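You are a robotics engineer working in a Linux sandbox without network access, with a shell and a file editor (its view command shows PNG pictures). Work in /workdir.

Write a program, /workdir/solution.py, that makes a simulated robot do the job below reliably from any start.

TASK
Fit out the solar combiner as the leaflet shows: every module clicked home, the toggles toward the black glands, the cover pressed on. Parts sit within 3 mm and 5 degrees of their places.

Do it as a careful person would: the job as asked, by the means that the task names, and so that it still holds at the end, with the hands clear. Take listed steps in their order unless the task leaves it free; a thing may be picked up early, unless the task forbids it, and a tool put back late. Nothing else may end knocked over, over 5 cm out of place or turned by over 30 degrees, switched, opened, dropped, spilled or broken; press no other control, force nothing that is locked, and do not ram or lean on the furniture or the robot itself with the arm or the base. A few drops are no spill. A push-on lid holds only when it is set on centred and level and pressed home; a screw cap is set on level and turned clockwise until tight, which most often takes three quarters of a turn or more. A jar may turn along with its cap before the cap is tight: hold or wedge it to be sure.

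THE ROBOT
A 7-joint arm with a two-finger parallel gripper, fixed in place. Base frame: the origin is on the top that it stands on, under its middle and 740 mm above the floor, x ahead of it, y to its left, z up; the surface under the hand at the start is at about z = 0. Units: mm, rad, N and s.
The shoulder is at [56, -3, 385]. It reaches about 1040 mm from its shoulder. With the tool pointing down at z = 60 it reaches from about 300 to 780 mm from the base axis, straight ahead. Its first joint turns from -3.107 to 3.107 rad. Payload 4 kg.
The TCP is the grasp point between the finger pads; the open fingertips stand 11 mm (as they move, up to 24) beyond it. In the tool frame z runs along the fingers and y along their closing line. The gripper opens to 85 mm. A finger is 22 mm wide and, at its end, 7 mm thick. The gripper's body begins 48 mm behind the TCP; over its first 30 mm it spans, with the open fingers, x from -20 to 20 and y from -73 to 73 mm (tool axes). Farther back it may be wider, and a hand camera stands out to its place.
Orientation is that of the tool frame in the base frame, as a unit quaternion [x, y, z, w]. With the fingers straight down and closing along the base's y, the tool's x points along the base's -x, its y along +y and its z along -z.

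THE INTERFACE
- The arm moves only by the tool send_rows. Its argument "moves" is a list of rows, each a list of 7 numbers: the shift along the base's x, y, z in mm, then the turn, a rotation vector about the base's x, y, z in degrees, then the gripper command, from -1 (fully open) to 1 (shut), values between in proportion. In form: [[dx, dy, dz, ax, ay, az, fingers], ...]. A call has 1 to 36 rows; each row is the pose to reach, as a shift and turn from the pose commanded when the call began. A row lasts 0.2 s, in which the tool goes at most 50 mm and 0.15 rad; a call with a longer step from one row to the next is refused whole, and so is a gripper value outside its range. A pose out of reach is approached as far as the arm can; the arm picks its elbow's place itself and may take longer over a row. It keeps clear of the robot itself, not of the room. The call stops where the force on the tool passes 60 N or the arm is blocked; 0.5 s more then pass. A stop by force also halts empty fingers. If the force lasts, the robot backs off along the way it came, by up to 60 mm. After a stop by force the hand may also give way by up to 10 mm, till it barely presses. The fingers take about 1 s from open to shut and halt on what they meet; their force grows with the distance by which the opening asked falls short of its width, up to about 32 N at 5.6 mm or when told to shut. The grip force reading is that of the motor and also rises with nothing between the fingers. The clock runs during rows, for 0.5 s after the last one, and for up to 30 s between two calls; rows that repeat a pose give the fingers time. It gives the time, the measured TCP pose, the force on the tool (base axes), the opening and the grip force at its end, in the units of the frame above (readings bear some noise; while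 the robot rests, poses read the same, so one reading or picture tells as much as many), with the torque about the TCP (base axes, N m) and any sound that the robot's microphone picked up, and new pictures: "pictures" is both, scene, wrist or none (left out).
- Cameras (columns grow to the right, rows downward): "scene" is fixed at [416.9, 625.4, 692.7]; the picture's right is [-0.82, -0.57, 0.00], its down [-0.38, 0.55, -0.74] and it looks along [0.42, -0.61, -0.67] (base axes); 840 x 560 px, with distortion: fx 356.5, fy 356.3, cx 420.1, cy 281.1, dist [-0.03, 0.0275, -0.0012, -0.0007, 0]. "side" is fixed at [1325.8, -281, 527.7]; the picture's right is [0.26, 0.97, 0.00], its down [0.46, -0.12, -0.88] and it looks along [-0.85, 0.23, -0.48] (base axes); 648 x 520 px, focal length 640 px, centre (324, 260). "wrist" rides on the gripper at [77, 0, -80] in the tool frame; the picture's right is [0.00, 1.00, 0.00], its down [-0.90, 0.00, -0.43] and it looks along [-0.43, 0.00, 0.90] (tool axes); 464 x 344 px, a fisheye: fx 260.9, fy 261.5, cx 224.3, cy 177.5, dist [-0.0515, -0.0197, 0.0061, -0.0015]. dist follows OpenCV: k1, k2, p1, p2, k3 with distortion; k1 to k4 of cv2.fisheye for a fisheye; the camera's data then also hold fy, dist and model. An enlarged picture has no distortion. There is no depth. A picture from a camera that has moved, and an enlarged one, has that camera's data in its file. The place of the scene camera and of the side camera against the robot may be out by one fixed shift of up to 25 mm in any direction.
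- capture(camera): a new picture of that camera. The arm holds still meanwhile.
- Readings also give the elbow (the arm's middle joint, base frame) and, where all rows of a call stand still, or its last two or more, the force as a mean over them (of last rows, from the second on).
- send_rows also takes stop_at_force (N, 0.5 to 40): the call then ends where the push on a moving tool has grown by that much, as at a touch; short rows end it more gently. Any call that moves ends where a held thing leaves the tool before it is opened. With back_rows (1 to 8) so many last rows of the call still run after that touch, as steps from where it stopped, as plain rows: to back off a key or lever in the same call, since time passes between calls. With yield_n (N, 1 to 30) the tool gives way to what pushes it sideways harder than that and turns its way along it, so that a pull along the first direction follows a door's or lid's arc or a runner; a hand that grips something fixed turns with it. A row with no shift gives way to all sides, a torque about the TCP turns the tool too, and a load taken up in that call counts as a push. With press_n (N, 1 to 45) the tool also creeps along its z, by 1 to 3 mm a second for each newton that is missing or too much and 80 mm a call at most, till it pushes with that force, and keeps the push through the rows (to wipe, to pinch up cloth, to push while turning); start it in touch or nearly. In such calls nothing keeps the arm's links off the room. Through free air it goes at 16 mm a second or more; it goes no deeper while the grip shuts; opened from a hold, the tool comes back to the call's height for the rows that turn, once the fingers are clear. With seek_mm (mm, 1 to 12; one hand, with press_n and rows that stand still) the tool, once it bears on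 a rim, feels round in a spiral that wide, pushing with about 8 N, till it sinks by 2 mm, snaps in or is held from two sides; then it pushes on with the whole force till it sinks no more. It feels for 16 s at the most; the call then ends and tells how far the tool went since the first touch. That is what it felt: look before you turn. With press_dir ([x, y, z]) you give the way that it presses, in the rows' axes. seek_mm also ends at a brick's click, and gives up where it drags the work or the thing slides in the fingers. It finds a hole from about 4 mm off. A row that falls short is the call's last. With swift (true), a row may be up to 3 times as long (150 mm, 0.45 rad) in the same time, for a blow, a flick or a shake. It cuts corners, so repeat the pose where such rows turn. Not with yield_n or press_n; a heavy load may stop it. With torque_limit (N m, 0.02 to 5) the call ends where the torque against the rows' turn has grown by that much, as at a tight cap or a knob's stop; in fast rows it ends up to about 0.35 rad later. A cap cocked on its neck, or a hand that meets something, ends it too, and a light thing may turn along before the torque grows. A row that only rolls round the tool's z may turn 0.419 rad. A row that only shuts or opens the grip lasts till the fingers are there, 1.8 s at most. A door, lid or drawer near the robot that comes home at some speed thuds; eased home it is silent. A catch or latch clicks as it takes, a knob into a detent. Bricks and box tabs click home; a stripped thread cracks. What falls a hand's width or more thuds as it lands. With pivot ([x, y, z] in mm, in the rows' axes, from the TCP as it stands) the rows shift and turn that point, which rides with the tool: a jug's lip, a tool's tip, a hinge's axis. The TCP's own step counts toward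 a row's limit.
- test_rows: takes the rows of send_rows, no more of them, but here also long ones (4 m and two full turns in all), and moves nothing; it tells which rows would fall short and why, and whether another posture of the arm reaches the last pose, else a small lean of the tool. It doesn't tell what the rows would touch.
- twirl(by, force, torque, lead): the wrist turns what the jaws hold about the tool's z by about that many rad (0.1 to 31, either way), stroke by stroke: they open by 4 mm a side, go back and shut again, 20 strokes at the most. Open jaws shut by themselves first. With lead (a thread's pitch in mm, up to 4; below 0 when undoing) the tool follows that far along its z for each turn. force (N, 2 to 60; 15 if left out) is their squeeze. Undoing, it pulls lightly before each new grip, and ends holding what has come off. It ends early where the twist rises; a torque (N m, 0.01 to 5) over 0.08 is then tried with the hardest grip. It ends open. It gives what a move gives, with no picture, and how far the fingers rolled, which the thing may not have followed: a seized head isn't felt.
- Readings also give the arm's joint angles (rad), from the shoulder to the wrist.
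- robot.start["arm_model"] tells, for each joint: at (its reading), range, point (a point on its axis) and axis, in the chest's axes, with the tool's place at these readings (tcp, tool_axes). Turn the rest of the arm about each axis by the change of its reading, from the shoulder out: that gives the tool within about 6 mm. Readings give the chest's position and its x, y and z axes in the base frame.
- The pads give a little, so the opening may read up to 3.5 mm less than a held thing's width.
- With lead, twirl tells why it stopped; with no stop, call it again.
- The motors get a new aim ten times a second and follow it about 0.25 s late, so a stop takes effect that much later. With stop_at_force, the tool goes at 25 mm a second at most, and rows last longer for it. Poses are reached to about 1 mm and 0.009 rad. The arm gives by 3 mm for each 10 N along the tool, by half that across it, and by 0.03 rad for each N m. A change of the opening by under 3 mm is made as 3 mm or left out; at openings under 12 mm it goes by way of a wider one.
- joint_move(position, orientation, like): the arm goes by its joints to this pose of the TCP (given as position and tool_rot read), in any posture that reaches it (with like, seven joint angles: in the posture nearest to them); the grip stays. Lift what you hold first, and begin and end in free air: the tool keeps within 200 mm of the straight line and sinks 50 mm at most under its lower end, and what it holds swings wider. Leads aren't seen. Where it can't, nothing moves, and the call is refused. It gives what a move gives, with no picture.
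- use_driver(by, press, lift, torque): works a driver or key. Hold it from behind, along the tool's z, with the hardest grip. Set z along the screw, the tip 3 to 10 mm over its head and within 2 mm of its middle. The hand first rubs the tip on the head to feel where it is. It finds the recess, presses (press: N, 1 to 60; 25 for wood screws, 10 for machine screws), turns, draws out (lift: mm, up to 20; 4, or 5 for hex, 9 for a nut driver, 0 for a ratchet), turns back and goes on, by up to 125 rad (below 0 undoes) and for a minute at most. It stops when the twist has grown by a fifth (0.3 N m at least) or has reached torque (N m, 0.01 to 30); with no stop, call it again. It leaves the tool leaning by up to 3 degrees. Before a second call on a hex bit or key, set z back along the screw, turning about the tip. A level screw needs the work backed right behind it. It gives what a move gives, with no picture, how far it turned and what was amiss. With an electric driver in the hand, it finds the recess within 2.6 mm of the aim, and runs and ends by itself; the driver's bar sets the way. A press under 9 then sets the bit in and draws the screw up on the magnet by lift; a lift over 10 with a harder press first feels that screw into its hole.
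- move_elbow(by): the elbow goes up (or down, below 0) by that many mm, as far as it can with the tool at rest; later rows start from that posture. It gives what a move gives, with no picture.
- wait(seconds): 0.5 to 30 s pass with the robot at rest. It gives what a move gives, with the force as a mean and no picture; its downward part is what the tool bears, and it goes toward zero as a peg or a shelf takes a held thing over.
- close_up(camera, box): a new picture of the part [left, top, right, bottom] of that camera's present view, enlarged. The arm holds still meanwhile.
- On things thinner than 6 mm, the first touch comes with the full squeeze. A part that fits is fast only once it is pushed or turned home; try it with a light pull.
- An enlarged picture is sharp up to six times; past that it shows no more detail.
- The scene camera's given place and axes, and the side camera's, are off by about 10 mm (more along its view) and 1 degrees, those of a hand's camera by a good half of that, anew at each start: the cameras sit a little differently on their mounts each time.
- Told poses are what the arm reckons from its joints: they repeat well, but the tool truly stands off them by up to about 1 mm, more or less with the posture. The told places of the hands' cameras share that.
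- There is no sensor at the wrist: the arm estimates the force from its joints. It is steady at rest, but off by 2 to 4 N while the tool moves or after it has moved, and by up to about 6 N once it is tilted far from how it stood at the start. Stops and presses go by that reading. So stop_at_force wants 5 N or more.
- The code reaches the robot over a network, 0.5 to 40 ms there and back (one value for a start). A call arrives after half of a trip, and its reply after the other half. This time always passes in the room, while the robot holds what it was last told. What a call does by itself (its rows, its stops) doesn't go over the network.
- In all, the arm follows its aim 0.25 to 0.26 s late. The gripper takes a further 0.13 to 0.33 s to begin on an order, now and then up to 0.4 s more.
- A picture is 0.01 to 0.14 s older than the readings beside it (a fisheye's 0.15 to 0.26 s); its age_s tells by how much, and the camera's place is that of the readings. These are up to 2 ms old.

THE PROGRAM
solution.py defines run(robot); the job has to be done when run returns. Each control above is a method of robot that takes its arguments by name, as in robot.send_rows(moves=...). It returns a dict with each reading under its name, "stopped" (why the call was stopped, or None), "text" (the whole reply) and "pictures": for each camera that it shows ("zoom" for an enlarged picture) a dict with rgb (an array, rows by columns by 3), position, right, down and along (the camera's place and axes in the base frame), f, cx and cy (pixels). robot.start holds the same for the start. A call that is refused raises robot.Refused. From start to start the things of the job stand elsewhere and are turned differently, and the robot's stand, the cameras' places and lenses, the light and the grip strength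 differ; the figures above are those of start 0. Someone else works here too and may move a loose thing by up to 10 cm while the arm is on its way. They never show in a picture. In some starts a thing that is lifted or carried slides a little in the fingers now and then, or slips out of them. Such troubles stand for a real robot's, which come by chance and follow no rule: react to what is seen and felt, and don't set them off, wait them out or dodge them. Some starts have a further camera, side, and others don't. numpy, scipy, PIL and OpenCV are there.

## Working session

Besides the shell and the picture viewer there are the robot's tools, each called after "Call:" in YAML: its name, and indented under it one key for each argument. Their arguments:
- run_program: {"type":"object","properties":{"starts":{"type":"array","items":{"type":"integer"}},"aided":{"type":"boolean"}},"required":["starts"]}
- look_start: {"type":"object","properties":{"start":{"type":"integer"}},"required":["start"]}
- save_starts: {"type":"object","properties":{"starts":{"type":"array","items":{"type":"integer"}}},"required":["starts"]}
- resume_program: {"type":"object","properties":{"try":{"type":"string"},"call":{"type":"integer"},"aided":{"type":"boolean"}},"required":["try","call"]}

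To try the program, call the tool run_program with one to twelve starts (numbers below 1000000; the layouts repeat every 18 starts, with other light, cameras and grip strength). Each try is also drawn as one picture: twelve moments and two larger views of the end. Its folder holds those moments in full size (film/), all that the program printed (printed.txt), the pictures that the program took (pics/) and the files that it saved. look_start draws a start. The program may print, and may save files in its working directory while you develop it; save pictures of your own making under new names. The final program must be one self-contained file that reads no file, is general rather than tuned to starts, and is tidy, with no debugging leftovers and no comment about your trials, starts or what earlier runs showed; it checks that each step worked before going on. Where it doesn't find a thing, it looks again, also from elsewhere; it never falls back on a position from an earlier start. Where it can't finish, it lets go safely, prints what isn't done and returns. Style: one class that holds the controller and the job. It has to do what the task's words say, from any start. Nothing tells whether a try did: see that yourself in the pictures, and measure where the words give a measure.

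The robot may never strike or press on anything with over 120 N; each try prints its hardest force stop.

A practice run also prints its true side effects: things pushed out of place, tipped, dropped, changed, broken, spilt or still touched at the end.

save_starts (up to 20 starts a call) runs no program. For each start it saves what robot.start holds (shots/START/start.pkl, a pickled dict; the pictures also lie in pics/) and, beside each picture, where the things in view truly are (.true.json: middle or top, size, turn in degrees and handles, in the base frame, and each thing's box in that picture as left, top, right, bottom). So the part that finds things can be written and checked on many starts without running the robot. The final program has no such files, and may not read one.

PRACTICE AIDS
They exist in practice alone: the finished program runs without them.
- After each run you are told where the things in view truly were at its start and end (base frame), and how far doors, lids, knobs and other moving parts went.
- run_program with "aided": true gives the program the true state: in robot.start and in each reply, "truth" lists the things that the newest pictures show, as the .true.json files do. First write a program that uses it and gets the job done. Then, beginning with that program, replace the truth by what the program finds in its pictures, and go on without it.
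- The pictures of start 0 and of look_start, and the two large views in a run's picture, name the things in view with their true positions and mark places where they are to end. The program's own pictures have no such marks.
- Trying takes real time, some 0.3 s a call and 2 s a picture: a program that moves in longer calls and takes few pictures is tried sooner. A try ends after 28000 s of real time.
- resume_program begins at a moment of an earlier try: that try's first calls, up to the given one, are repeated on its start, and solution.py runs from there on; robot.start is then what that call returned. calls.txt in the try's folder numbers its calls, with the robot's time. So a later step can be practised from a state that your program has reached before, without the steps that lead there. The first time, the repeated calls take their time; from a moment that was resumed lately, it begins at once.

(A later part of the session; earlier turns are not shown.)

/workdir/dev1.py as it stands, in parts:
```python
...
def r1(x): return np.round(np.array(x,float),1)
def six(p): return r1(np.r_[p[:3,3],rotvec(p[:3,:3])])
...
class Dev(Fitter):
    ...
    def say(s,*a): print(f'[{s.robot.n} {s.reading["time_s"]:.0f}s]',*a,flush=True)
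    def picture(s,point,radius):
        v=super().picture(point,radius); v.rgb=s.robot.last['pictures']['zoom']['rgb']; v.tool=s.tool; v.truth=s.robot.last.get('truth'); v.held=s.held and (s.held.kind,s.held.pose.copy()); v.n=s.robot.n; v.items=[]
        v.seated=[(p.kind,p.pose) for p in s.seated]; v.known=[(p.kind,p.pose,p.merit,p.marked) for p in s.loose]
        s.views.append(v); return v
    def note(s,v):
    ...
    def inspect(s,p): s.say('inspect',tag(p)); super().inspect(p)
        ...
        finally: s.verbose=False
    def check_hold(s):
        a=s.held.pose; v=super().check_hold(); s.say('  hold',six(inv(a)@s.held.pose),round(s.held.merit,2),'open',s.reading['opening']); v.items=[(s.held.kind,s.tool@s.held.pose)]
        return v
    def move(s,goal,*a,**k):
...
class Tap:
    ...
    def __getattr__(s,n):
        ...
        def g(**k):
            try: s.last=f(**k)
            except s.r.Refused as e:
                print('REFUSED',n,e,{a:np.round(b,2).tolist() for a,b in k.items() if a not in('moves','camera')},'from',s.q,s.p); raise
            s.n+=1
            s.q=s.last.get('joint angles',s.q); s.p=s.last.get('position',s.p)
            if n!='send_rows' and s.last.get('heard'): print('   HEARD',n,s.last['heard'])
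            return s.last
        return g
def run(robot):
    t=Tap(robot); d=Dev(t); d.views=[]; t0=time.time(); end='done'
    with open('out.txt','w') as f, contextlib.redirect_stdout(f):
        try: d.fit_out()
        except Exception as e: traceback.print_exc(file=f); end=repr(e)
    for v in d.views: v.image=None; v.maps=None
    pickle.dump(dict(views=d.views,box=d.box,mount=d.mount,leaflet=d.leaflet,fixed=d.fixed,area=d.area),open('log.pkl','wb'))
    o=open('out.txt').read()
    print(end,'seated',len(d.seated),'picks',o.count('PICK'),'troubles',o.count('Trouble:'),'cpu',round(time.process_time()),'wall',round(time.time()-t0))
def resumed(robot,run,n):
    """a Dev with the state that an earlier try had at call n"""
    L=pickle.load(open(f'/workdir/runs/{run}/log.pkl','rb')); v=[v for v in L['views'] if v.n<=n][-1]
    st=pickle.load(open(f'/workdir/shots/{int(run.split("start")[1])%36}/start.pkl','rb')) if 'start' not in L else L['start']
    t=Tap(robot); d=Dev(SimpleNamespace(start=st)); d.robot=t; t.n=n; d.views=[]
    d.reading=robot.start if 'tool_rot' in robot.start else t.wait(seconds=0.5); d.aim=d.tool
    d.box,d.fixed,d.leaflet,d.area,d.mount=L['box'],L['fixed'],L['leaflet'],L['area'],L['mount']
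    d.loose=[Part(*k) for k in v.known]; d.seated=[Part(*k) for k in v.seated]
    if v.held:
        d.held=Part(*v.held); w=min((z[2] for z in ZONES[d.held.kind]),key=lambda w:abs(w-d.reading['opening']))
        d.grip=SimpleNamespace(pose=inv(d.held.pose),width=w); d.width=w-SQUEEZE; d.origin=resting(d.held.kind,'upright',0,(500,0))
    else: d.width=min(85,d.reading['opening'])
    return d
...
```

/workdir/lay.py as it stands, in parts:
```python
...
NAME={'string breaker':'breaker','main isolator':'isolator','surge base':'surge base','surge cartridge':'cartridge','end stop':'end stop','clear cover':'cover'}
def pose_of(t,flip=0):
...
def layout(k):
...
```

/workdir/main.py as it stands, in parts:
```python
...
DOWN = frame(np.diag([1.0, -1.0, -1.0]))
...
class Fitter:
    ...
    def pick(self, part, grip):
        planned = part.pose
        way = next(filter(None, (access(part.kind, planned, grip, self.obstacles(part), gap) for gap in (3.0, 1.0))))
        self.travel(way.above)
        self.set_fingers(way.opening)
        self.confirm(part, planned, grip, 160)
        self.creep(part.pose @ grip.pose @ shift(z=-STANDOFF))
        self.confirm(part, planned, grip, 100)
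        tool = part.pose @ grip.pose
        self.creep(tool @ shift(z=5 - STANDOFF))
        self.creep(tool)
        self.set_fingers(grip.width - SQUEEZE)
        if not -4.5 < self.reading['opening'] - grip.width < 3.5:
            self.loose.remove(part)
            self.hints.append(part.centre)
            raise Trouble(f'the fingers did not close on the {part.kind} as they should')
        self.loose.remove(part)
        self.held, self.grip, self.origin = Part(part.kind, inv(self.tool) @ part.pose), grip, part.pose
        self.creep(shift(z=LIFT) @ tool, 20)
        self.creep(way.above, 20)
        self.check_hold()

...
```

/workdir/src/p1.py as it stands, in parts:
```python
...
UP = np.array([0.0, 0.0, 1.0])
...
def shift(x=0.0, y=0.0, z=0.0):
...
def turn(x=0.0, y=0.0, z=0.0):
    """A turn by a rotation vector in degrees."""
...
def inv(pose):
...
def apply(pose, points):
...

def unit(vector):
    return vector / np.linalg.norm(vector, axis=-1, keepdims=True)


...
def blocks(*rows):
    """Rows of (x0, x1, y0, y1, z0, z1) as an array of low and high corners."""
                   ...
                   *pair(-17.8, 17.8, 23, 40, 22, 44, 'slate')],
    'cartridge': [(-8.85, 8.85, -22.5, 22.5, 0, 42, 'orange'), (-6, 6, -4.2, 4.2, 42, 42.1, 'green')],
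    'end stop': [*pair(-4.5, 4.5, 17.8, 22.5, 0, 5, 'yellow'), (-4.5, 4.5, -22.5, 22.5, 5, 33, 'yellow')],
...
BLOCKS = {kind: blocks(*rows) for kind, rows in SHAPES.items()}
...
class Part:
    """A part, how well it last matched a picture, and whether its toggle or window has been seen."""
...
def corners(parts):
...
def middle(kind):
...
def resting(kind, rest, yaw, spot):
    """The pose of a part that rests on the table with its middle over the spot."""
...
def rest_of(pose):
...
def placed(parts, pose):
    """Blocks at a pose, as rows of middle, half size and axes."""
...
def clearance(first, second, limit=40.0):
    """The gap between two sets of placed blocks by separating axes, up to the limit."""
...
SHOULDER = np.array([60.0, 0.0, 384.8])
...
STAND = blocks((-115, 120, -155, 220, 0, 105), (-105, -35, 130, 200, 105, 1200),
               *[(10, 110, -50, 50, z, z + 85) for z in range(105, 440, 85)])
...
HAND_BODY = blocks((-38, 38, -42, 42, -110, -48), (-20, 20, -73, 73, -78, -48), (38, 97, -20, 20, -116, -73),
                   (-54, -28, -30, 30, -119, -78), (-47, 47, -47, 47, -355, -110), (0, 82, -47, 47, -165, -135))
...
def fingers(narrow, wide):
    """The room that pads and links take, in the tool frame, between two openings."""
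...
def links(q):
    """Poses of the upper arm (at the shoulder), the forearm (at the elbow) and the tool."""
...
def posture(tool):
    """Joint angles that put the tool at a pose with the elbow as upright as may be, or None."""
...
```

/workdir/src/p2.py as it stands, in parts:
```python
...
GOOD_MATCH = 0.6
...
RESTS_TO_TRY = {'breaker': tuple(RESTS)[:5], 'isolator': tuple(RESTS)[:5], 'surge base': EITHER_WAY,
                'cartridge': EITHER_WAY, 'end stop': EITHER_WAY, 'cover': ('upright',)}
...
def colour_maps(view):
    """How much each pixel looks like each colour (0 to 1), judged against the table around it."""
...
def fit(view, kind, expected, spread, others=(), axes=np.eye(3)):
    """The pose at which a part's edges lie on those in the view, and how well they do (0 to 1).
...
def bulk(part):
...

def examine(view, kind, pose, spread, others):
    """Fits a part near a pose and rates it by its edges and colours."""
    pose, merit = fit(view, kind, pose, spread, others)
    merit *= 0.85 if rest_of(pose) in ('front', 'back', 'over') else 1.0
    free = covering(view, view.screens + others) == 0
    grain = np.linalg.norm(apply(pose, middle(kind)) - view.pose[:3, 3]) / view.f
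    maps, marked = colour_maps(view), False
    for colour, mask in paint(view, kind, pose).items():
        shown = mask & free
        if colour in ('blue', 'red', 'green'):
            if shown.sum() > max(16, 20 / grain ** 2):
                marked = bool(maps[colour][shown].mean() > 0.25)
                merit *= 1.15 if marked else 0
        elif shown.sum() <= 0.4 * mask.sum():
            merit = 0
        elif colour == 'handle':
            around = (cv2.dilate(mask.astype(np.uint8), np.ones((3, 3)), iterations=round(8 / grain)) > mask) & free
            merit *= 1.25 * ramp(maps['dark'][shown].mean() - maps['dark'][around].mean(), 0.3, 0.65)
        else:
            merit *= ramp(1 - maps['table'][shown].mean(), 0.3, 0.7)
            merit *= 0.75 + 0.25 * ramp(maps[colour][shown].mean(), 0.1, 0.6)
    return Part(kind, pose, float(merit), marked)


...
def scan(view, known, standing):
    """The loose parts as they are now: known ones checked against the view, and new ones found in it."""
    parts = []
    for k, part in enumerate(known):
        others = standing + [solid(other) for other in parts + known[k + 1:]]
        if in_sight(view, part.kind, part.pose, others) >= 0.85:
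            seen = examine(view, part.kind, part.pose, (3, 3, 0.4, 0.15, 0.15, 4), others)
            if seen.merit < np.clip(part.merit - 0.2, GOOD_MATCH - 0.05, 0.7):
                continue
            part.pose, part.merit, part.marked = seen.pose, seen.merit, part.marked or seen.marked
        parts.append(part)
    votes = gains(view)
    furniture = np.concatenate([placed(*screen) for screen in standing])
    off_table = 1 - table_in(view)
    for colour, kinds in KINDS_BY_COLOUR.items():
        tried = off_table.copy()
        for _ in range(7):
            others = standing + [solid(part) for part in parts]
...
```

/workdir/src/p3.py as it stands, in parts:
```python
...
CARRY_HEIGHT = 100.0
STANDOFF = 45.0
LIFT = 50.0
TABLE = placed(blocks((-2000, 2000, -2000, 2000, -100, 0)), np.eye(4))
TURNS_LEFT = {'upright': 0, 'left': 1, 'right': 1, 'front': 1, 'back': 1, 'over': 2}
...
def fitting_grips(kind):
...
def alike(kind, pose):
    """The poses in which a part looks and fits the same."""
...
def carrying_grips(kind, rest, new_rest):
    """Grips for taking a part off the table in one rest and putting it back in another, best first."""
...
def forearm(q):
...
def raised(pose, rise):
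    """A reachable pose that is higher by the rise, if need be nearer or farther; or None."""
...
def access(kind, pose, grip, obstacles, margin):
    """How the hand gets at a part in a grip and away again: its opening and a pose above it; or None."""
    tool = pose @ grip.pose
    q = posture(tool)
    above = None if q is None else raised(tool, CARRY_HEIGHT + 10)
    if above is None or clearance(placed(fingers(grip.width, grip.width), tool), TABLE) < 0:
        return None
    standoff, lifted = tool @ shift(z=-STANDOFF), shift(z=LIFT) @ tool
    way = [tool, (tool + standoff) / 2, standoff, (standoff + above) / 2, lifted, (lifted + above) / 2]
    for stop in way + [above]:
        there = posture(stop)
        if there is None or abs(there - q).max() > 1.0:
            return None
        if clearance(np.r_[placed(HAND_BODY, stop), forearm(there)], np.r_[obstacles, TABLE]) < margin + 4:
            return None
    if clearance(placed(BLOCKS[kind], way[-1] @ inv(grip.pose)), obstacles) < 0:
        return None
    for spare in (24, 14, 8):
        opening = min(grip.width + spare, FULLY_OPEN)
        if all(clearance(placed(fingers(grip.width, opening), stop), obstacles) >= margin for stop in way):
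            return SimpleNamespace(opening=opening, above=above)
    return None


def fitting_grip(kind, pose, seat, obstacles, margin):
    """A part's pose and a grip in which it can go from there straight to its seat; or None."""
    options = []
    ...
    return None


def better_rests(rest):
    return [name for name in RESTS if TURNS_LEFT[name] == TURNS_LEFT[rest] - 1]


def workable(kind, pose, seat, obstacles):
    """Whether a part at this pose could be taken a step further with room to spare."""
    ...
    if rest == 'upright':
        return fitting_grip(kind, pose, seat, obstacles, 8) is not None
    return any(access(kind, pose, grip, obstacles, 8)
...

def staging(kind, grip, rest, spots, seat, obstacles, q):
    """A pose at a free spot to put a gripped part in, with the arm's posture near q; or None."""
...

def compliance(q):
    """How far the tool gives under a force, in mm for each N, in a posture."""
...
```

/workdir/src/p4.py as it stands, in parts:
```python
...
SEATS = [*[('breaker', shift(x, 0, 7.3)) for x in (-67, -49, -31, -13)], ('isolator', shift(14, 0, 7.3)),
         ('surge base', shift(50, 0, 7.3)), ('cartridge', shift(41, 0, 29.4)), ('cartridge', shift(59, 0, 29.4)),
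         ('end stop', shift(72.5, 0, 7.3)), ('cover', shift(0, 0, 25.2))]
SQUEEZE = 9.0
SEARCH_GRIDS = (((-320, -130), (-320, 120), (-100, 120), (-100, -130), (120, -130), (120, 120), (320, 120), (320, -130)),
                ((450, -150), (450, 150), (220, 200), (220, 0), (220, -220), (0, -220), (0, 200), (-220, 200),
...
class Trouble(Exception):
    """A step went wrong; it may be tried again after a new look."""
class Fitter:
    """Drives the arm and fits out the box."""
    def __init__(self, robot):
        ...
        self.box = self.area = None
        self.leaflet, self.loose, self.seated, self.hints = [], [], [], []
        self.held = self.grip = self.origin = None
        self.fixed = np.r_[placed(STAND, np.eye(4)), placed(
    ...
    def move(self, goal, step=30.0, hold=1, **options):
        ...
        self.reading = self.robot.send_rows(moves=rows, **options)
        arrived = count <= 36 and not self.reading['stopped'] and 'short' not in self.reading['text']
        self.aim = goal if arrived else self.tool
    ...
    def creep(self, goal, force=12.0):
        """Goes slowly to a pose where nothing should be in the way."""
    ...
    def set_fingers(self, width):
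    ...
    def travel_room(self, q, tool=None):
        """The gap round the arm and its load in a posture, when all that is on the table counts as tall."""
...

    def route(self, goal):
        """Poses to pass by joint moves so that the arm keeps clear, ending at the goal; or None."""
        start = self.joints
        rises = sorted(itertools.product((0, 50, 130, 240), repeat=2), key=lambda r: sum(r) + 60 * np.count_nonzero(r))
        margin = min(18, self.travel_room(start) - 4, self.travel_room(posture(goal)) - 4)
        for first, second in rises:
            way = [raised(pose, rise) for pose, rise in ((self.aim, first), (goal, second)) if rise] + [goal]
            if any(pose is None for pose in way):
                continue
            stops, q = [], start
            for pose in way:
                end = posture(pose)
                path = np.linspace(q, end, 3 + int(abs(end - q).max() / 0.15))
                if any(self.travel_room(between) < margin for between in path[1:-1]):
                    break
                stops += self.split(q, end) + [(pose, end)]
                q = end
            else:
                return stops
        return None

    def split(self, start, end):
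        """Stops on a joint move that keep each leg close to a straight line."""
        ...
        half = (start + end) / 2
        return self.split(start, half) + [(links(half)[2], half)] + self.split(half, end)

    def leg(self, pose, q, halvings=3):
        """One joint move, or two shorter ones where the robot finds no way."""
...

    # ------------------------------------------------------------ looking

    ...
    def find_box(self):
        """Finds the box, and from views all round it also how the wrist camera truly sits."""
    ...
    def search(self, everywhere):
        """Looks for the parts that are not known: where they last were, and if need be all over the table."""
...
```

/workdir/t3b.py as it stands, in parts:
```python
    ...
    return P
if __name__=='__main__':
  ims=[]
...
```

```bash
cd /workdir && python3 - <<'E'
import re
def sub(f,a,b,n=1):
    s=open(f).read(); assert s.count(a)>=1,(f,a); open(f,'w').write(s.replace(a,b) if n==0 else s.replace(a,b,n))
sub('src/p1.py',"(-6, 6, -4.2, 4.2, 42, 42.1, 'green')","(-5, 5, -4, 4, 42, 42.1, 'green')")
sub('src/p2.py','''def examine(view, kind, pose, spread, others):
    """Fits a part near a pose and rates it by its edges and colours."""''','''def examine(view, kind, pose, spread, others, marked=False):
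    """Fits a part near a pose and rates it by its edges and colours."""''')
sub('src/p2.py',"maps, marked = colour_maps(view), False","maps = colour_maps(view)")
sub('src/p2.py','''            if shown.sum() > max(16, 20 / grain ** 2):
                marked = bool(maps[colour][shown].mean() > 0.25)
                merit *= 1.15 if marked else 0
''','''            core = cv2.erode(shown.astype(np.uint8), np.ones((3, 3))) > 0
            if core.sum() > max(6, 14 / grain ** 2):
                there = bool(maps[colour][core].mean() > 0.25)
                merit *= 1.15 if there else 0.8 * marked
                marked = marked or there
''')
sub('src/p2.py',"(3, 3, 0.4, 0.15, 0.15, 4), others)","(3, 3, 0.4, 0.15, 0.15, 4), others, part.marked)")
sub('src/p2.py',"seen.pose, seen.merit, part.marked or seen.marked","seen.pose, seen.merit, seen.marked")
# ---- p3
sub('src/p3.py','''        if clearance(np.r_[placed(HAND_BODY, stop), forearm(there)], np.r_[obstacles, TABLE]) < margin + 4:
            return None
''','''        body = np.r_[placed(HAND_BODY, stop), forearm(there)]
        if clearance(body, obstacles) < margin + 4 or clearance(body, TABLE) < 5 + margin / 4:
            return None
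''')
s=open('src/p3.py').read()
a=s.index('def fitting_grip(kind'); b=s.index('def better_rests')
s=s[:a]+'''def ways_to_seat(kind, pose, seat, obstacles, margin):
    """A part's poses and grips in which it can go from there straight to its seat, best first."""
    options = []
    for taken, grip in itertools.product(alike(kind, pose), fitting_grips(kind)):
        ends = [posture(place @ grip.pose) for place in (taken, seat, shift(z=CARRY_HEIGHT) @ seat)]
        if all(q is not None for q in ends) and abs(ends[1] - ends[2]).max() < 1.0:
            options.append((abs(ends[0] - ends[1]).max(), taken, grip))
    for _, taken, grip in sorted(options, key=lambda option: option[0]):
        if access(kind, taken, grip, obstacles, margin):
            yield taken, grip


'''+s[b:]
s=s.replace("return fitting_grip(kind, pose, seat, obstacles, 8) is not None","return any(ways_to_seat(kind, pose, seat, obstacles, 8))")
a=s.index('def staging('); b=s.index('def compliance')
s=s[:a]+'''def stages(kind, grip, rest, spots, obstacles, q, margin):
    """Poses at free spots to put a gripped part in, those first that keep the arm's posture near q."""
    for spot in spots:
        poses = [resting(kind, rest, yaw, spot) for yaw in range(0, 360, 30)]
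        poses = [(pose, posture(pose @ grip.pose)) for pose in poses]
        for pose, _ in sorted((p for p in poses if p[1] is not None), key=lambda p: abs(p[1] - q).sum()):
            if clearance(placed(BLOCKS[kind], pose), obstacles) > 15 and access(kind, pose, grip, obstacles, margin):
                yield pose


'''+s[b:]
open('src/p3.py','w').write(s)
# ---- p4
s=open('src/p4.py').read()
a=s.index('    def route(self'); b=s.index('    def split(self')
s=s[:a]+'''    def route(self, goal):
        """Postures to pass by joint moves so that the arm keeps clear, ending at the goal; or None."""
        def detours(pose, q):
            yield 0, []
            for rise in (50, 130, 240):
                higher = raised(pose, rise)
                if higher is not None:
                    yield 60 + rise + 60 * abs(posture(higher) - q).max(), [posture(higher)]
                yield 90 + rise, [q - np.eye(7)[1] * rise / 500]

        start, end = self.joints, posture(goal)
        ways = sorted(itertools.product(detours(self.aim, start), detours(goal, end)), key=lambda w: w[0][0] + w[1][0])
        tightest = min(self.travel_room(start), self.travel_room(end)) - 4
        for margin, ((_, first), (_, second)) in itertools.product((18, 8), ways):
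            legs = list(itertools.pairwise([start, *first, *second, end]))
            if all(self.travel_room(q) >= min(margin, tightest)
                   for a, b in legs for q in np.linspace(a, b, 3 + int(abs(a - b).max() / 0.15))[1:]):
                return [q for a, b in legs for q in self.split(a, b) + [b]]
        return None

'''+s[b:]
s=s.replace("return self.split(start, half) + [(links(half)[2], half)] + self.split(half, end)","return self.split(start, half) + [half] + self.split(half, end)")
a=s.index('    def leg(self'); b=s.index('    # ------------------------------------------------------------ looking')
s=s[:a]+'''    def leg(self, q, halvings=3):
        """One joint move; where the robot finds no way, two shorter ones, and at last a straight one."""
        pose = links(q)[2]
        try:
            self.reading = self.robot.joint_move(position=pose[:3, 3].tolist(), like=q.tolist(),
                                                 orientation=Rotation.from_matrix(pose[:3, :3]).as_quat().tolist())
            self.aim = pose
        except self.robot.Refused:
            if halvings:
                self.leg(0.55 * self.joints + 0.45 * q, halvings - 1)
                return self.leg(q, halvings - 1)
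            self.move(pose, step=15, hold=3)
        if self.reading['stopped'] or np.linalg.norm(self.tool[:3, 3] - pose[:3, 3]) > 8:
            self.aim = self.tool
            raise Trouble(f"the arm did not get there ({self.reading['stopped']})")

    def travel(self, goal):
        """Goes through free air to a pose above all that is on the table."""
        stops = None if posture(goal) is None else self.route(goal)
        if stops is None:
            raise Trouble('no free way for the arm')
        for q in stops:
            self.leg(q)

'''+s[b:]
s=s.replace("self.leaflet, self.loose, self.seated, self.hints = [], [], [], []\n        self.held = self.grip = self.origin = None",
"self.leaflet, self.loose, self.seated, self.hints, self.failures = [], [], [], [], []\n        self.held = self.grip = self.origin = self.attempt = None\n        self.clicked = False")
s=s.replace("""        arrived = count <= 36""","""        self.clicked |= any(sound in str(self.reading.get('heard')) for sound in ('snap', 'click'))
        arrived = count <= 36""")
open('src/p4.py','w').write(s)
E
cat > src/p5.py <<'E'
    # ------------------------------------------------------------ planning

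    def standing(self):
        """What stays where it is, as screens."""
        return [(BLOCKS['box'], self.box), *self.leaflet, *map(solid, self.seated)]

    def obstacles(self, *ignored):
        parts = [part for part in self.loose + self.seated if part not in ignored]
        return np.concatenate([self.fixed, placed(BLOCKS['box'], self.box), *map(bulk, parts)])

    def seat_of(self, kind):
        return self.box @ next(seat for name, seat in SEATS[len(self.seated):] if name == kind)

    def worn_out(self, tool):
        """Whether a handling with the tool at about this pose has failed twice."""
        return sum(near(tool, failed, 10, 12) for failed in self.failures) >= 2

    def free_spots(self, kind, obstacles):
        """Roomy places in easy reach, between things that are known to stand on the table."""
        radius = np.linalg.norm(corners(BLOCKS[kind])[..., :2], axis=2).max()
        rated = []
        for x, y in itertools.product(range(-700, 701, 35), repeat=2):
            reach = np.hypot(x - SHOULDER[0], y)
            if 330 < reach < 690 and cv2.pointPolygonTest(self.area, (x, y), True) > radius - 40:
                room = clearance(placed(blocks((-1, 1, -1, 1, 0, 80)), shift(x, y)), obstacles, radius + 90)
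                failed = sum(np.hypot(*(tool[:2, 3] - (x, y))) < 50 for tool in self.failures)
                rated.append((room - 0.15 * abs(reach - 520) - 40 * failed, (x, y)))
        spots = []
        for _, spot in sorted(rated, reverse=True):
            if len(spots) < 10 and all(np.hypot(*np.subtract(spot, other)) > 55 for other in spots):
                spots.append(spot)
        return spots

    def good_stage(self, kind, grip, rest, spots, obstacles, q, margin):
        """A pose to put a gripped part in from which it can be taken further; or None."""
        return next((pose for pose in stages(kind, grip, rest, spots, obstacles, q, margin)
                     if workable(kind, pose, self.seat_of(kind), obstacles)), None)

    def plan_fitting(self, part, margin, ignored=()):
        """A grip in which a part can go straight to its seat; or None."""
        if rest_of(part.pose) == 'upright':
            for pose, grip in ways_to_seat(part.kind, part.pose, self.seat_of(part.kind),
                                           self.obstacles(part, *ignored), margin):
                if not self.worn_out(pose @ grip.pose):
                    part.pose = pose
                    return SimpleNamespace(part=part, grip=grip, rest=None)
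        return None

    def plan_staging(self, part, margin, ignored=()):
        """A grip in which a part can be turned toward upright, or else just moved to a better place; or None."""
        obstacles, rest = self.obstacles(part, *ignored), rest_of(part.pose)
        spots = self.free_spots(part.kind, self.obstacles())
        for new_rest in better_rests(rest) + [rest]:
            for grip in carrying_grips(part.kind, rest, new_rest):
                tool = part.pose @ grip.pose
                if access(part.kind, part.pose, grip, obstacles, margin) and not self.worn_out(tool) and self.good_stage(
                        part.kind, grip, new_rest, spots, obstacles, posture(tool), 8) is not None:
                    return SimpleNamespace(part=part, grip=grip, rest=new_rest)
        return None

    def plan_clearing(self, part, margin):
        """A way to move a neighbour that keeps the hand from a part; or None."""
        close = sorted((other for other in self.loose if other is not part),
                       key=lambda other: clearance(bulk(other), bulk(part), 200))[:3]
        for count in (1, 2, 3):
            for group in itertools.combinations(close, count):
                if self.plan_fitting(part, margin, group) or self.plan_staging(part, margin, group):
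                    plan = next(filter(None, (self.plan_staging(other, margin) for other in group)), None)
                    if plan:
                        return plan
        return None

    def plan(self, kind):
        """The next handling that brings a part of this kind nearer to its seat."""
        parts = sorted((part for part in self.loose if part.kind == kind),
                       key=lambda part: (TURNS_LEFT[rest_of(part.pose)], -part.merit))
        for margin, planner, part in itertools.product(
                (3.0, 1.0), (self.plan_fitting, self.plan_staging, self.plan_clearing), parts):
            plan = planner(part, margin)
            if plan:
                return plan
        self.failures = []
        for part in parts:
            self.inspect(part)
        raise Trouble(f'no way to take a {kind}' if parts else f'no {kind} was found')

    # ------------------------------------------------------------ handling

    def confirm(self, part, planned, grip, radius):
        """Looks that the part is still where it was and that the way to it is still free."""
        self.note(self.picture(part.centre, radius))
        if part not in self.loose or np.linalg.norm(part.centre - apply(planned, middle(part.kind))) > 6:
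            raise Trouble(f'the {part.kind} is not where it was')
        obstacles = self.obstacles(part)
        if clearance(placed(np.r_[HAND_BODY, fingers(grip.width, self.width)], part.pose @ grip.pose), obstacles) < 0:
            raise Trouble(f'something is in the way to the {part.kind}')

    def pick(self, part, grip):
        """Takes a part and lifts it above everything else."""
        planned, self.attempt = part.pose, part.pose @ grip.pose
        way = next(filter(None, (access(part.kind, planned, grip, self.obstacles(part), gap) for gap in (3.0, 1.0))))
        self.travel(way.above)
        self.set_fingers(way.opening)
        self.confirm(part, planned, grip, 160)
        self.creep(part.pose @ grip.pose @ shift(z=-STANDOFF))
        self.confirm(part, planned, grip, 100)
        tool = part.pose @ grip.pose
        self.loose.remove(part)
        self.hints.append(part.centre)
        self.creep(tool @ shift(z=5 - STANDOFF))
        self.creep(tool)
        self.set_fingers(grip.width - SQUEEZE)
        if not -4.5 < self.reading['opening'] - grip.width < 3.5:
            raise Trouble(f'the fingers did not close on the {part.kind} as they should')
        self.hints.pop()
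        self.held, self.grip, self.origin = Part(part.kind, inv(self.tool) @ part.pose), grip, part.pose
        self.creep(shift(z=LIFT) @ tool, 20)
        self.creep(way.above, 20)
        self.check_hold(first=True)

    def holding(self):
        return self.reading['opening'] > self.width + 3.5

    def check_hold(self, first=False):
        """Looks how the part sits in the fingers: as it was taken, slid down, or knocked askew."""
        kind, expected, axes = self.held.kind, self.tool @ self.held.pose, self.tool[:3, :3]
        view = self.picture(apply(expected, middle(kind)), 150 if kind == 'cover' else 75)
        if not self.holding():
            raise Trouble(f'the {kind} slipped out')
        lower = [shift(z=-slide) @ expected for slide in (0, 6, 12, 18)]
        guesses = [(0.0, fit(view, kind, expected, (0.5, 0.4, 0.3, 0.15, 0.3, 0.15), axes=axes)),
                   *[(0.08, fit(view, kind, pose, (0.5, 0.5, 2.5, 0.3, 0.3, 0.3))) for pose in lower[1:]],
                   *[(0.2, fit(view, kind, pose, (3, 0.4, 3, 0.3, 4, 0.3), axes=axes)) for pose in lower]]
        doubt, (pose, self.held.merit) = max(guesses, key=lambda guess: guess[1][1] - guess[0])
        if first or doubt:
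            self.held.pose = inv(self.tool) @ pose
        return view

    def put_down(self, rest):
        """Sets the held part on a free spot: in that rest and handy for the next step, or else as it can."""
        kind, obstacles = self.held.kind, self.obstacles()
        grip = SimpleNamespace(pose=inv(self.held.pose), width=self.grip.width)
        spots = self.free_spots(kind, np.r_[obstacles, placed(BLOCKS[kind], self.origin)])
        rests = list(dict.fromkeys([rest, rest_of(self.origin), *RESTS_TO_TRY[kind]]))
        options = itertools.chain(
            (self.good_stage(kind, grip, name, spots, obstacles, self.joints, 4) for name in rests),
            (pose for name in rests for pose in stages(kind, grip, name, spots, obstacles, self.joints, 1)))
        stage = next((pose for pose in options if pose is not None), None)
        if stage is None:
            raise Trouble(f'no place for the {kind}')
        way, self.attempt = access(kind, stage, grip, obstacles, 1), stage @ grip.pose
        self.travel(way.above)
        self.check_hold()
        self.creep(shift(z=LIFT) @ stage @ inv(self.held.pose))
        self.creep(shift(z=20) @ stage @ inv(self.held.pose))
        self.check_hold()
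        self.move(shift(z=-3) @ stage @ inv(self.held.pose), step=3, stop_at_force=6)
        if not self.holding() or apply(self.tool, self.held.centre)[2] > apply(stage, middle(kind))[2] + 4:
            raise Trouble(f'the {kind} did not get down to the table')
        self.set_fingers(way.opening)
        part, self.held = Part(kind, stage, GOOD_MATCH, marked=self.held.marked, inspected=True), None
        self.loose.append(part)
        self.creep(self.aim @ shift(z=-STANDOFF))
        self.note(self.picture(part.centre, 100))
        self.creep(way.above)

    def press(self, before):
        """Pushes straight down, harder and harder, till there is a click, and eases off."""
        give, start, extra = compliance(self.joints), self.tool, np.zeros(3)
        for load in (6, 12, 17, 22, 27, 32, 38):
            if self.clicked:
                break
            self.move(shift(*give @ (extra - load * UP)) @ start, hold=2)
            extra[:2] += 0.5 * (np.array(self.reading['ft_force']) - before)[:2]
        self.move(shift(*give @ (-14 * UP)) @ self.tool, hold=2)
        self.move(self.tool)

    def is_fast(self):
        """Whether the held part stays down under a light pull."""
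        start, pull = self.tool, compliance(self.joints) @ (6 * UP)
        self.move(shift(*pull) @ start, hold=2)
        rise = self.tool[2, 3] - start[2, 3]
        self.move(shift(*-2 * pull) @ start, hold=2)
        self.move(start)
        return rise < 0.25 * pull[2] and self.holding()

    def push_home(self):
        """Lowers the held part into its seat, from a little beside its neighbour, and presses it in."""
        kind = self.held.kind
        seat = self.seat_of(kind)
        aside, level = (0, 20) if kind == 'cover' else (4, 34 if kind == 'cartridge' else 18)
        self.attempt = None

        def at(x, y, z):
            return seat @ shift(x, y, z) @ inv(self.held.pose)

        def check_grip():
            self.check_hold()
            if not near(inv(self.held.pose), self.grip.pose, 4, 4):
                raise Trouble(f'the {kind} has moved in the fingers')

        self.travel(at(aside, 0, CARRY_HEIGHT))
        check_grip()
        self.creep(at(aside, 0, level))
        for x, y in ((0, 0), (-1, 0), (0, 1), (0, -1), (1.2, 0)):
            check_grip()
            before, self.clicked = np.array(self.reading['ft_force']), False
            for place, step in ((at(aside, y, 11), 30), (at(x, y, 9), 30), (at(x, y, -4), 1.5)):
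                if not self.move(place, step, stop_at_force=7):
                    break
            if not self.holding():
                raise Trouble(f'the {kind} slipped out')
            if self.tool[2, 3] - at(0, 0, 0)[2, 3] < FIRST_TOUCH.get(kind, 1) + 2.5:
                self.press(before)
                if self.tool[2, 3] - at(0, 0, 0)[2, 3] < 3 and (self.clicked or self.is_fast()):
                    break
            self.creep(at(x, y, 10), 20)
            self.creep(at(aside, 0, level), 20)
        else:
            raise Trouble(f'the {kind} did not click home')
        self.set_fingers(self.grip.width + 12)
        self.seated.append(Part(kind, seat))
        self.held = None
        self.move(shift(z=STANDOFF) @ self.aim, stop_at_force=15)
        self.check_seat()
        self.move(shift(z=CARRY_HEIGHT - STANDOFF) @ self.aim, stop_at_force=15)

    def check_seat(self):
        part = self.seated[-1]
        view = self.picture(part.centre, 130 if part.kind == 'cover' else 80)
        pose, merit = fit(view, part.kind, part.pose, (0.8, 0.8, 0.5, 0.4, 0.6, 0.4), self.standing()[:-1])
        return view, pose, merit

    def recover(self):
        """Gets the hand clear and empty after a step went wrong."""
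        self.aim = self.tool
        self.move(self.aim, hold=3)
        if self.held and not self.holding():
            self.hints.append(apply(self.tool, self.held.centre) * [1, 1, 0] + 20 * UP)
            self.held = None
        lowest = apply(self.tool, [0, 0, 24])[2]
        if self.held:
            lowest = apply(self.tool @ self.held.pose, corners(BLOCKS[self.held.kind]))[..., 2].min()
        elif self.reading['grasp_force'] > 5:
            self.set_fingers(self.reading['opening'] + 12)
        higher = raised(self.aim, max(CARRY_HEIGHT + 10 - lowest, 0))
        if higher is not None:
            self.move(shift(z=min(higher[2, 3] - self.aim[2, 3], LIFT)) @ self.aim, stop_at_force=20)
            self.move(higher, stop_at_force=20)
        if self.held:
            self.check_hold()
            self.put_down(rest_of(self.tool @ self.held.pose))

    # ------------------------------------------------------------ the steps

    def step(self, kind):
        """One look or one handling toward fitting a part of this kind."""
        self.search(everywhere=all(part.kind != kind for part in self.loose) and not self.hints)
        plan = self.plan(kind)
        if not plan.part.inspected and (plan.part.merit < 0.8 or not plan.part.marked):
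            return self.inspect(plan.part)
        self.pick(plan.part, plan.grip)
        if plan.rest:
            self.put_down(plan.rest)
        else:
            self.push_home()

    def survey(self):
        self.move(shift(z=max(0, 390 - self.aim[2, 3])) @ self.aim)
        self.find_box()
        self.search(everywhere=True)
        footprints = [apply(part.pose, corners(BLOCKS[part.kind])) for part in self.loose + [Part('box', self.box)]]
        self.area = cv2.convexHull(np.concatenate(footprints + [corners(STAND)]).reshape(-1, 3)[:, :2].astype(np.float32))

    def fit_out(self):
        troubled = False
        while len(self.seated) < len(SEATS):
            done, kind = len(self.seated), SEATS[len(self.seated)][0]
            for _ in range(14):
                try:
                    self.attempt = None
                    if troubled:
                        self.recover()
                    troubled = False
                    self.step(kind)
                except Trouble as trouble:
                    print(f'Trouble: {trouble}.')
                    self.failures += [] if self.attempt is None else [self.attempt]
                    troubled = True
                if len(self.seated) > done:
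                    self.failures = []
                    break
            else:
                raise Trouble(f'the {kind} could not be fitted')


def run(robot):
    fitter = Fitter(robot)
    fitter.survey()
    fitter.fit_out()
E
python3 - <<'E'
def sub(f,a,b):
    s=open(f).read(); assert s.count(a)==1,(f,a); open(f,'w').write(s.replace(a,b))
sub('/workdir/src/p1.py','def unit(vector):','''def near(first, second, distance, angle):
    """Whether two poses differ by less than a distance and an angle in degrees."""
    return bool(np.linalg.norm(first[:3, 3] - second[:3, 3]) < distance
                and np.sum(first[:3, :3] * second[:3, :3]) > 1 + 2 * np.cos(np.radians(angle)))


def unit(vector):''')
sub('/workdir/src/p4.py','SQUEEZE = 9.0\n',"FIRST_TOUCH = {'cartridge': 6, 'cover': 6}\nSQUEEZE = 9.0\n")
sub('/workdir/src/p5.py',"Part(part.kind, inv(self.tool) @ part.pose), grip, part.pose","Part(part.kind, inv(self.tool) @ part.pose, marked=part.marked), grip, part.pose")
sub('/workdir/dev1.py',"def check_hold(s):\n        a=s.held.pose; v=super().check_hold();","def check_seat(s):\n        v,p,m=super().check_seat(); v.items=[(s.seated[-1].kind,p)]; s.say('  seat',six(inv(s.seated[-1].pose)@p),round(m,2),[(r1(apply(inv(s.seated[-1].pose),t['centre'])-middle(s.seated[-1].kind)).tolist(),t['tilt']) for t in v.truth or [] if np.linalg.norm(t['centre']-s.seated[-1].centre)<9])\n    def check_hold(s,first=False):\n        a=s.held.pose; v=super().check_hold(first);")
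sub('/workdir/dev1.py',"v.tool=s.tool;","v.tool=s.tool; v.q=s.joints;")
s=open('/workdir/dev1.py').read()
a=s.index('def run(robot)'); b=s.index('def resumed')
s=s[:a]+'''def run(robot,res=None,job=None):
    t0=time.time(); end='done'
    if res: d=resumed(robot,*res)
    else: d=Dev(Tap(robot)); d.views=[]; d.start0=robot.start
    with open('out.txt','w') as f, contextlib.redirect_stdout(f):
        try:
            if not res: d.survey()
            if job: job(d)
            d.fit_out()
        except Exception as e: traceback.print_exc(file=f); end=repr(e)
    for v in d.views: v.image=None; v.maps=None
    st={k:v for k,v in d.start0.items() if k in('pictures','position','tool_rot')}
    pickle.dump(dict(views=d.views,box=d.box,mount=d.mount,leaflet=d.leaflet,fixed=d.fixed,area=d.area,start=st),open('log.pkl','wb'))
    o=open('out.txt').read()
    print(end,'seated',len(d.seated),'picks',o.count('PICK'),'troubles',o.count('Trouble:'),'cpu',round(time.process_time()),'wall',round(time.time()-t0))
'''+s[b:].replace("d.robot=t; t.n=n;","d.robot=t; d.start0=st; t.n=n;")
open('/workdir/dev1.py','w').write(s)
E
./build.sh && python3 --version && python3 -c "import dev1" && grep -h "grasp_force" -r runs/020_start4/printed.txt | head -1; cat t5.py
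```

```text
Python 3.13.15
from lay import *
import time,sys
B=pickle.load(open('boxes.pkl','rb'))
flip=int(sys.argv[1])
for k in range(18):
    T=layout(k); box=B[k].copy(); t0=time.time()
    parts=[SimpleNamespace(kind=NAME[t['name']],pose=pose_of(t,flip*(t['name']!='main isolator'))) for t in T if t['name'] in NAME]
    lf=[t for t in T if t['name']=='leaflet']
    fixed=np.r_[placed(STAND,np.eye(4)),placed(BLOCKS['box'],box)]
    if lf:
        lf=lf[0]; foot=shift(*lf['centre'][:2],0)@turn(z=lf['yaw']); 
        if foot[:3,1]@box[:3,1]<0: foot=foot@turn(z=180)
        foot=foot@shift(y=-96)
        fixed=np.r_[fixed,placed(blocks((-220,220,-8,150,-20,330)),foot@turn(x=-33))]
    out=[]
    for kind,at in SEATS:
        seat=box@at; C=[p for p in parts if p.kind==kind]
        if not C: out.append('-'); continue
        done=False
        for p in C:
            ob=np.concatenate([fixed]+[bulk(o) for o in parts if o is not p])
            if rest_of(p.pose)=='upright' and fitting_grip(kind,p.pose,seat,ob,3): out.append('F'); done=True; break
        if not done:
          for mode in (0,1):
            for p in C:
                ob=np.concatenate([fixed]+[bulk(o) for o in parts if o is not p])
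                G=[apply(box,[x,y,0]) for x in range(-400,401,40) for y in range(-240,241,40)]
                G=[g for g in G if 330<np.hypot(g[0]-60,g[1])<680]
                room=[clearance(placed(blocks((-1,1,-1,1,0,80)),shift(*g)),ob,130) for g in G]
                spots=[G[i] for i in np.argsort([-r+0.1*abs(np.hypot(g[0]-60,g[1])-520) for r,g in zip(room,G)])[:8]]
                r=restaging(kind,p.pose,better_rests(rest_of(p.pose)) if mode==0 else [rest_of(p.pose)],spots,seat,ob,3)
                if r:
                    g,st=r; out.append(('T' if mode==0 else 'M')+f"{np.degrees(np.arccos(-(p.pose@g.pose)[2,2])):.0f}/{g.width:.0f}"); done=True; break
            if done: break
        if not done: p=C[0]; out.append(f'!!{kind}@{np.hypot(p.pose[0,3]-60,p.pose[1,3]):.0f}')
        parts=[o for o in parts if o is not p]; fixed=np.r_[fixed,placed(BLOCKS[kind],seat)]
    print(k,' '.join(out),round(time.time()-t0,1))
```

```bash
cd /workdir && cat > mock.py <<'E'
"""Planner test without pictures or physics: python3 mock.py seed [layouts]"""
from lay import *
import sys,time,io,contextlib,traceback
B=pickle.load(open('/workdir/boxes.pkl','rb'))
class Mock(Fitter):
    def __init__(s,k,rng,drop):
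        T=layout(k); s.box=B[k].copy(); s.rng=rng; s.drop=drop; s.log=[]
        s.loose=[Part(NAME[t['name']],pose_of(t,180*rng.integers(2)),1,True,True) for t in T if t['name'] in NAME]
        s.seated,s.hints,s.failures,s.leaflet=[],[],[],[]; s.held=s.attempt=None; s.width=85
        s.fixed=placed(STAND,np.eye(4))
        for lf in [t for t in T if t['name']=='leaflet']:
            foot=shift(*lf['centre'][:2],0)@turn(z=lf['yaw'])
            if foot[:3,1]@s.box[:3,1]<0: foot=foot@turn(z=180)
            foot=foot@shift(y=-96); wall=apply(inv(s.box)@foot,[(-210,195,0),(210,195,0)])[:,1].max()
            s.fixed=np.r_[s.fixed,placed(blocks((-220,220,-8,150,-20,330)),foot@turn(x=-33)),placed(blocks((-2000,2000,wall,wall+500,0,2000)),s.box)]
        fp=[apply(p.pose,corners(BLOCKS[p.kind])) for p in s.loose+[Part('box',s.box)]]
        s.area=cv2.convexHull(np.concatenate(fp+[corners(STAND)]).reshape(-1,3)[:,:2].astype(np.float32))
        s.reading={'opening':85,'grasp_force':0,'ft_force':[0,0,0],'stopped':None}
        s.at(shift(*s.box[:2,3],330)@turn(z=180)@DOWN); s.n=len(s.loose); s.legs=0
    def at(s,p,q=None):
        q=posture(p) if q is None else q
        if q is None: s.log.append('?reach'); q=s.joints
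        s.aim=p; s.reading.update({'position':p[:3,3],'tool_rot':Rotation.from_matrix(p[:3,:3]).as_quat(),'joint angles':q})
    def move(s,g,*a,**k): s.at(g); s.clicked=True; return True
    def leg(s,q): s.at(links(q)[2],q); s.legs+=1
    def set_fingers(s,w): s.width=min(w,85); s.reading['opening']=w+SQUEEZE
    def picture(s,*a): pass
    def note(s,v): pass
    def search(s,**k): s.hints=[]
    def inspect(s,p): pass
    def holding(s): return True
    def check_hold(s,**k): pass
    def check_seat(s): pass
    def press(s,b): pass
    def pick(s,p,g):
        s.log.append(p.kind[0].upper() if p.kind!='cover' else 'V'); super().pick(p,g)
        if s.rng.random()<s.drop and p.kind!='cover':
            for _ in range(200):
                c=apply(s.origin,middle(p.kind))+s.rng.normal(0,30,3); P=resting(p.kind,s.rng.choice(RESTS_TO_TRY[p.kind]),s.rng.uniform(0,360),c)
                if clearance(placed(BLOCKS[p.kind],P),s.obstacles())>0: break
            s.loose.append(Part(p.kind,P,1,True,True)); s.held=None; s.log.append('~'+rest_of(P)[0]); raise Trouble('drop')
    def put_down(s,rest): super().put_down(rest); s.log.append(rest_of(s.loose[-1].pose)[0])
    def push_home(s): super().push_home(); s.log.append(' ')
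if __name__=='__main__':
  seed=int(sys.argv[1]); drop=float(sys.argv[2])
  for k in map(int,sys.argv[3:]) if sys.argv[3:] else range(18):
    m=Mock(k,np.random.default_rng(seed*100+k),drop); t0=time.time(); o=io.StringIO(); end='ok'
    with contextlib.redirect_stdout(o):
        try: m.fit_out()
        except Trouble as e: end='FAIL '+str(e)
        except Exception: end=traceback.format_exc()
    tr=Counter(l[9:] for l in o.getvalue().splitlines() if 'drop' not in l)
    print(k,m.n,end,''.join(m.log),dict(tr) or '',round(time.time()-t0),flush=True)
E
(python3 mock.py 1 0 > mock1.txt 2>&1 &)
cat > solution.py <<'E'
import sys; sys.path.insert(0,'/workdir')
import dev1
def run(robot): dev1.run(robot,('020_start4',907))
E
```

```text
(no output)
```

Call:
resume_program:
  try: "020_start4"
  call: 907
  aided: true

```text
start 4: the program ran to its end; ended at 1715 s after 189 calls; force stops 0; side effects: none; picture: runs/024_start4/film.png
truly, at the start (base frame, mm): string breaker middle [671.0, -144.0, 36.0], turned 130.0 degrees; string breaker middle [627.0, -257.0, 36.0], turned 124.0 degrees; string breaker middle [734.0, -149.0, 36.0], turned 132.0 degrees; string breaker middle [738.0, -383.0, 36.0], turned 165.0 degrees; main isolator middle [547.0, -365.0, 18.0], turned 63.0 degrees; surge base middle [830.0, -234.0, 18.0], turned 12.0 degrees; surge cartridge middle [530.0, -19.0, 9.0], turned -103.0 degrees; surge cartridge middle [425.0, -264.0, 9.0], turned 162.0 degrees; end stop middle [440.0, 71.0, 5.0], turned 163.0 degrees; clear cover middle [285.0, -66.0, 39.0], turned 100.0 degrees
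truly, at the end (base frame, mm): string breaker middle [547.0, -201.0, 43.0], turned 135.0 degrees; string breaker middle [535.0, -188.0, 43.0], turned 135.0 degrees; string breaker middle [560.0, -213.0, 43.0], turned 135.0 degrees; string breaker middle [522.0, -175.0, 43.0], turned 135.0 degrees; main isolator middle [503.0, -156.0, 43.0], turned 135.0 degrees; surge base middle [477.0, -131.0, 30.0], turned 135.0 degrees; surge cartridge middle [483.0, -137.0, 57.0], turned 134.0 degrees; surge cartridge middle [657.0, -31.0, 9.0], turned -103.0 degrees; end stop middle [461.0, -114.0, 24.0], turned 134.0 degrees; clear cover middle [285.0, -66.0, 39.0], turned 100.0 degrees; leaflet middle [243.0, -407.0, 133.0], turned 140.0 degrees
Trouble('the cover could not be fitted') seated 9 picks 3 troubles 16 cpu 68 wall 147
```

```bash
cd /workdir && cat mock1.txt; cut -c1-150 runs/024_start4/out.txt | head -90
```

```text
0 10 ok B B B BuB IlIuI SlSuS ClCuC CuC ElEuE V   2
1 10 FAIL the cover could not be fitted B B B B IuI SuS ClCuC CuC ElEuE  {'no way to take a cover.': 14} 32
2 10 FAIL the end stop could not be fitted B B B BuB IuI SlSuS CuC CuC ElElElElElElElElElElElElElEl  30
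3 10 ok B BuB BuB BuB IuI SlSuS ClClCuC CuC ElEuE V   1
4 10 ok B B B BuB IuI SlSuS ClCuC CuC EuE VuV   1
5 10 ok B B B BuB IuI SlSuS ClClCuC CuC EuE VuV   1
6 10 ok B BuB BuB BuB IuI SlSSSlSuS CuC CuC VuElEuE V  {'no free way for the arm.': 2} 2
7 10 ok B B BuB BuB IuI SuS ClCuC CuC EuE VuV   1
8 10 ok B B B BuB IuI SuS CuC CuC EuE VuV   1
9 10 ok B B B BuB IlIuI SuS CuC ClCuC EuE VuV   1
10 10 FAIL the surge base could not be fitted B B BuB BuB IuI  {'no way to take a surge base.': 14} 20
11 10 ok B B B BuB IuI SlSuS ClCuC CuC VuElEuE V   2
12 10 ok B B BuB BuB IuI SuS ClClCuC CuC ElEuE V   1
13 10 ok B B B B IlIuI SuS CuC CuC ElEuE V   1
14 10 ok B B BuB BuB IlIuI SlSuS CuC CuC EuE V   1
15 10 FAIL the end stop could not be fitted B B B B IuI SuS ClCuC CuC  {'no way to take a end stop.': 14} 6
16 10 ok B B BuB BuB IuI SuS CuC ClCuC ElEuE V   1
17 10 ok B B BuB BuB IlIuI SlSuS ClCuC CuC ElEuE VuV   1
[907 1403s] inspect end s:le(442,68)0.84
[910 1405s]   note - + end s:le(442,70)0.93
[910 1405s] PICK end s:le(442,70)0.93 w 45 tilt 5
[924 1433s]   hold [ 0.3 -0.3  0.2 -0.  -0.   0. ] 0.71 open 44.8
[924 1433s] put_down left
[927 1437s]   hold [0. 0. 0. 0. 0. 0.] 0.71 open 44.8
[931 1443s]   hold [0. 0. 0. 0. 0. 0.] 0.73 open 44.8
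[932 1445s]    stop stopped in row 3: the force on the tool changed by as much as was asked; the commanded pose now lies on the row's line, as far alo
Trouble: the end stop did not get down to the table.
[937 1452s]   hold [0. 0. 0. 0. 0. 0.] 0.68 open 44.8
[937 1452s] put_down left
[940 1455s]   hold [0. 0. 0. 0. 0. 0.] 0.74 open 44.8
[944 1461s]   hold [0. 0. 0. 0. 0. 0.] 0.81 open 44.8
[949 1469s]   note - + cartr:le(659,-33)1.05*
[950 1473s] PICK end s:le(700,-70)0.89 w 45 tilt 45
[965 1500s]   hold [ 0.3  0.1 -0.   0.1  0.  -0.1] 0.86 open 44.8
[965 1500s] put_down upright
REFUSED joint_move it found no way there; nothing moved {'position': [546.04, 23.02, 334.45], 'like': [-0.42, 0.34, 0.0, 2.22, -1.59, 0.78, -0.14], 'o
[970 1508s]   hold [0. 0. 0. 0. 0. 0.] 0.84 open 44.8
[974 1514s]   hold [0. 0. 0. 0. 0. 0.] 0.8 open 44.8
[980 1526s] PICK end s:up(490,68)0.69 w 45 tilt 0
[995 1552s]   hold [-0.3  0.4  0.2 -0.   0.2 -0. ] 0.85 open 44.8
[995 1552s] push_home
[998 1558s]   hold [0. 0. 0. 0. 0. 0.] 0.87 open 44.8
[1001 1563s]   hold [0. 0. 0. 0. 0. 0.] 0.55 open 44.8
[1004 1567s]     ~ [ 0.7  0.   1.6  0.1  0.  -0.2] F [ 0.7  1.1 -0.6] M [-0.1  0.1 -0. ] stopped in row 8: the force on the tool changed by 
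[1005 1568s]     ~ [ 0.7 -0.   1.5  0.1  0.  -0.2] F [1.8 1.8 5.8] M [-0.1  0.1  0. ]  
[1006 1569s]     ~ [ 0.7  0.   1.5 -0.1  0.3 -0.2] F [0.6 1.3 9.2] M [-0.1  0.1  0. ]  
[1007 1570s]     ~ [ 0.8  0.4  0.5 -0.3  0.5 -0.2] F [ 0.1  0.8 11.9] M [-0.1  0.1  0. ]  snap
[1008 1572s]     ~ [ 0.7  0.4  0.4 -0.3  0.7 -0.2] F [ 1.8  1.6 12. ] M [-0.   0.1  0. ]  
[1009 1573s]     ~ [ 0.7  0.4  0.5 -0.3  0.6 -0.2] F [ 1.8  1.8 -0.1] M [-0.1  0.1  0. ]  
[1010 1574s]     ~ [-0.2 -0.2  0.5 -0.3  0.6 -0.2] F [-0.3  0.6 -1.3] M [-0.1  0.1  0. ]  
[1013 1578s]   seat [0. 0. 0. 0. 0. 0.] 0.0 [([2.5, 0.1, 0.8], 0)]
[1014 1580s] SEATED end stop
[1014 1580s] inspect cover:up(287,-68)0.72
[1017 1591s]   note - + cover:up(286,-67)0.73
Trouble: no way to take a cover.
[1020 1595s] inspect cover:up(286,-67)0.73
[1023 1600s]   note - + cover:up(286,-67)0.71
Trouble: no way to take a cover.
[1026 1604s] inspect cover:up(286,-67)0.71
[1029 1610s]   note - + cover:up(286,-66)0.73
Trouble: no way to take a cover.
[1032 1614s] inspect cover:up(286,-66)0.73
[1035 1619s]   note - + cover:up(286,-66)0.72
Trouble: no way to take a cover.
[1038 1623s] inspect cover:up(286,-66)0.72
[1041 1628s]   note - + cover:up(286,-66)0.73
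Trouble: no way to take a cover.
[1044 1632s] inspect cover:up(286,-66)0.73
[1047 1638s]   note - + cover:up(286,-66)0.73
Trouble: no way to take a cover.
[1050 1642s] inspect cover:up(286,-66)0.73
[1053 1648s]   note - + cover:up(286,-67)0.72
Trouble: no way to take a cover.
[1056 1651s] inspect cover:up(286,-67)0.72
[1059 1657s]   note - + cover:up(286,-66)0.72
Trouble: no way to take a cover.
[1062 1661s] inspect cover:up(286,-66)0.72
[1065 1666s]   note - + cover:up(286,-66)0.72
Trouble: no way to take a cover.
[1068 1670s] inspect cover:up(286,-66)0.72
[1071 1676s]   note - + cover:up(286,-66)0.72
Trouble: no way to take a cover.
[1074 1680s] inspect cover:up(286,-66)0.72
[1077 1685s]   note - + cover:up(286,-66)0.73
Trouble: no way to take a cover.
[1080 1689s] inspect cover:up(286,-66)0.73
[1083 1695s]   note - + cover:up(286,-66)0.72
Trouble: no way to take a cover.
[1086 1699s] inspect cover:up(286,-66)0.72
[1089 1705s]   note - + cover:up(286,-66)0.73
Trouble: no way to take a cover.
[1092 1709s] inspect cover:up(286,-66)0.73
[1095 1715s]   note - + cover:up(286,-66)0.73
Trouble: no way to take a cover.
Traceback (most recent call last):
  File "/workdir/dev1.py", line 59, in run
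    d.fit_out()
    ~~~~~~~~~^^
  File "/workdir/main.py", line 1386, in fit_out
    raise Trouble(f'the {kind} could not be fitted')
main.Trouble: the cover could not be fitted
```

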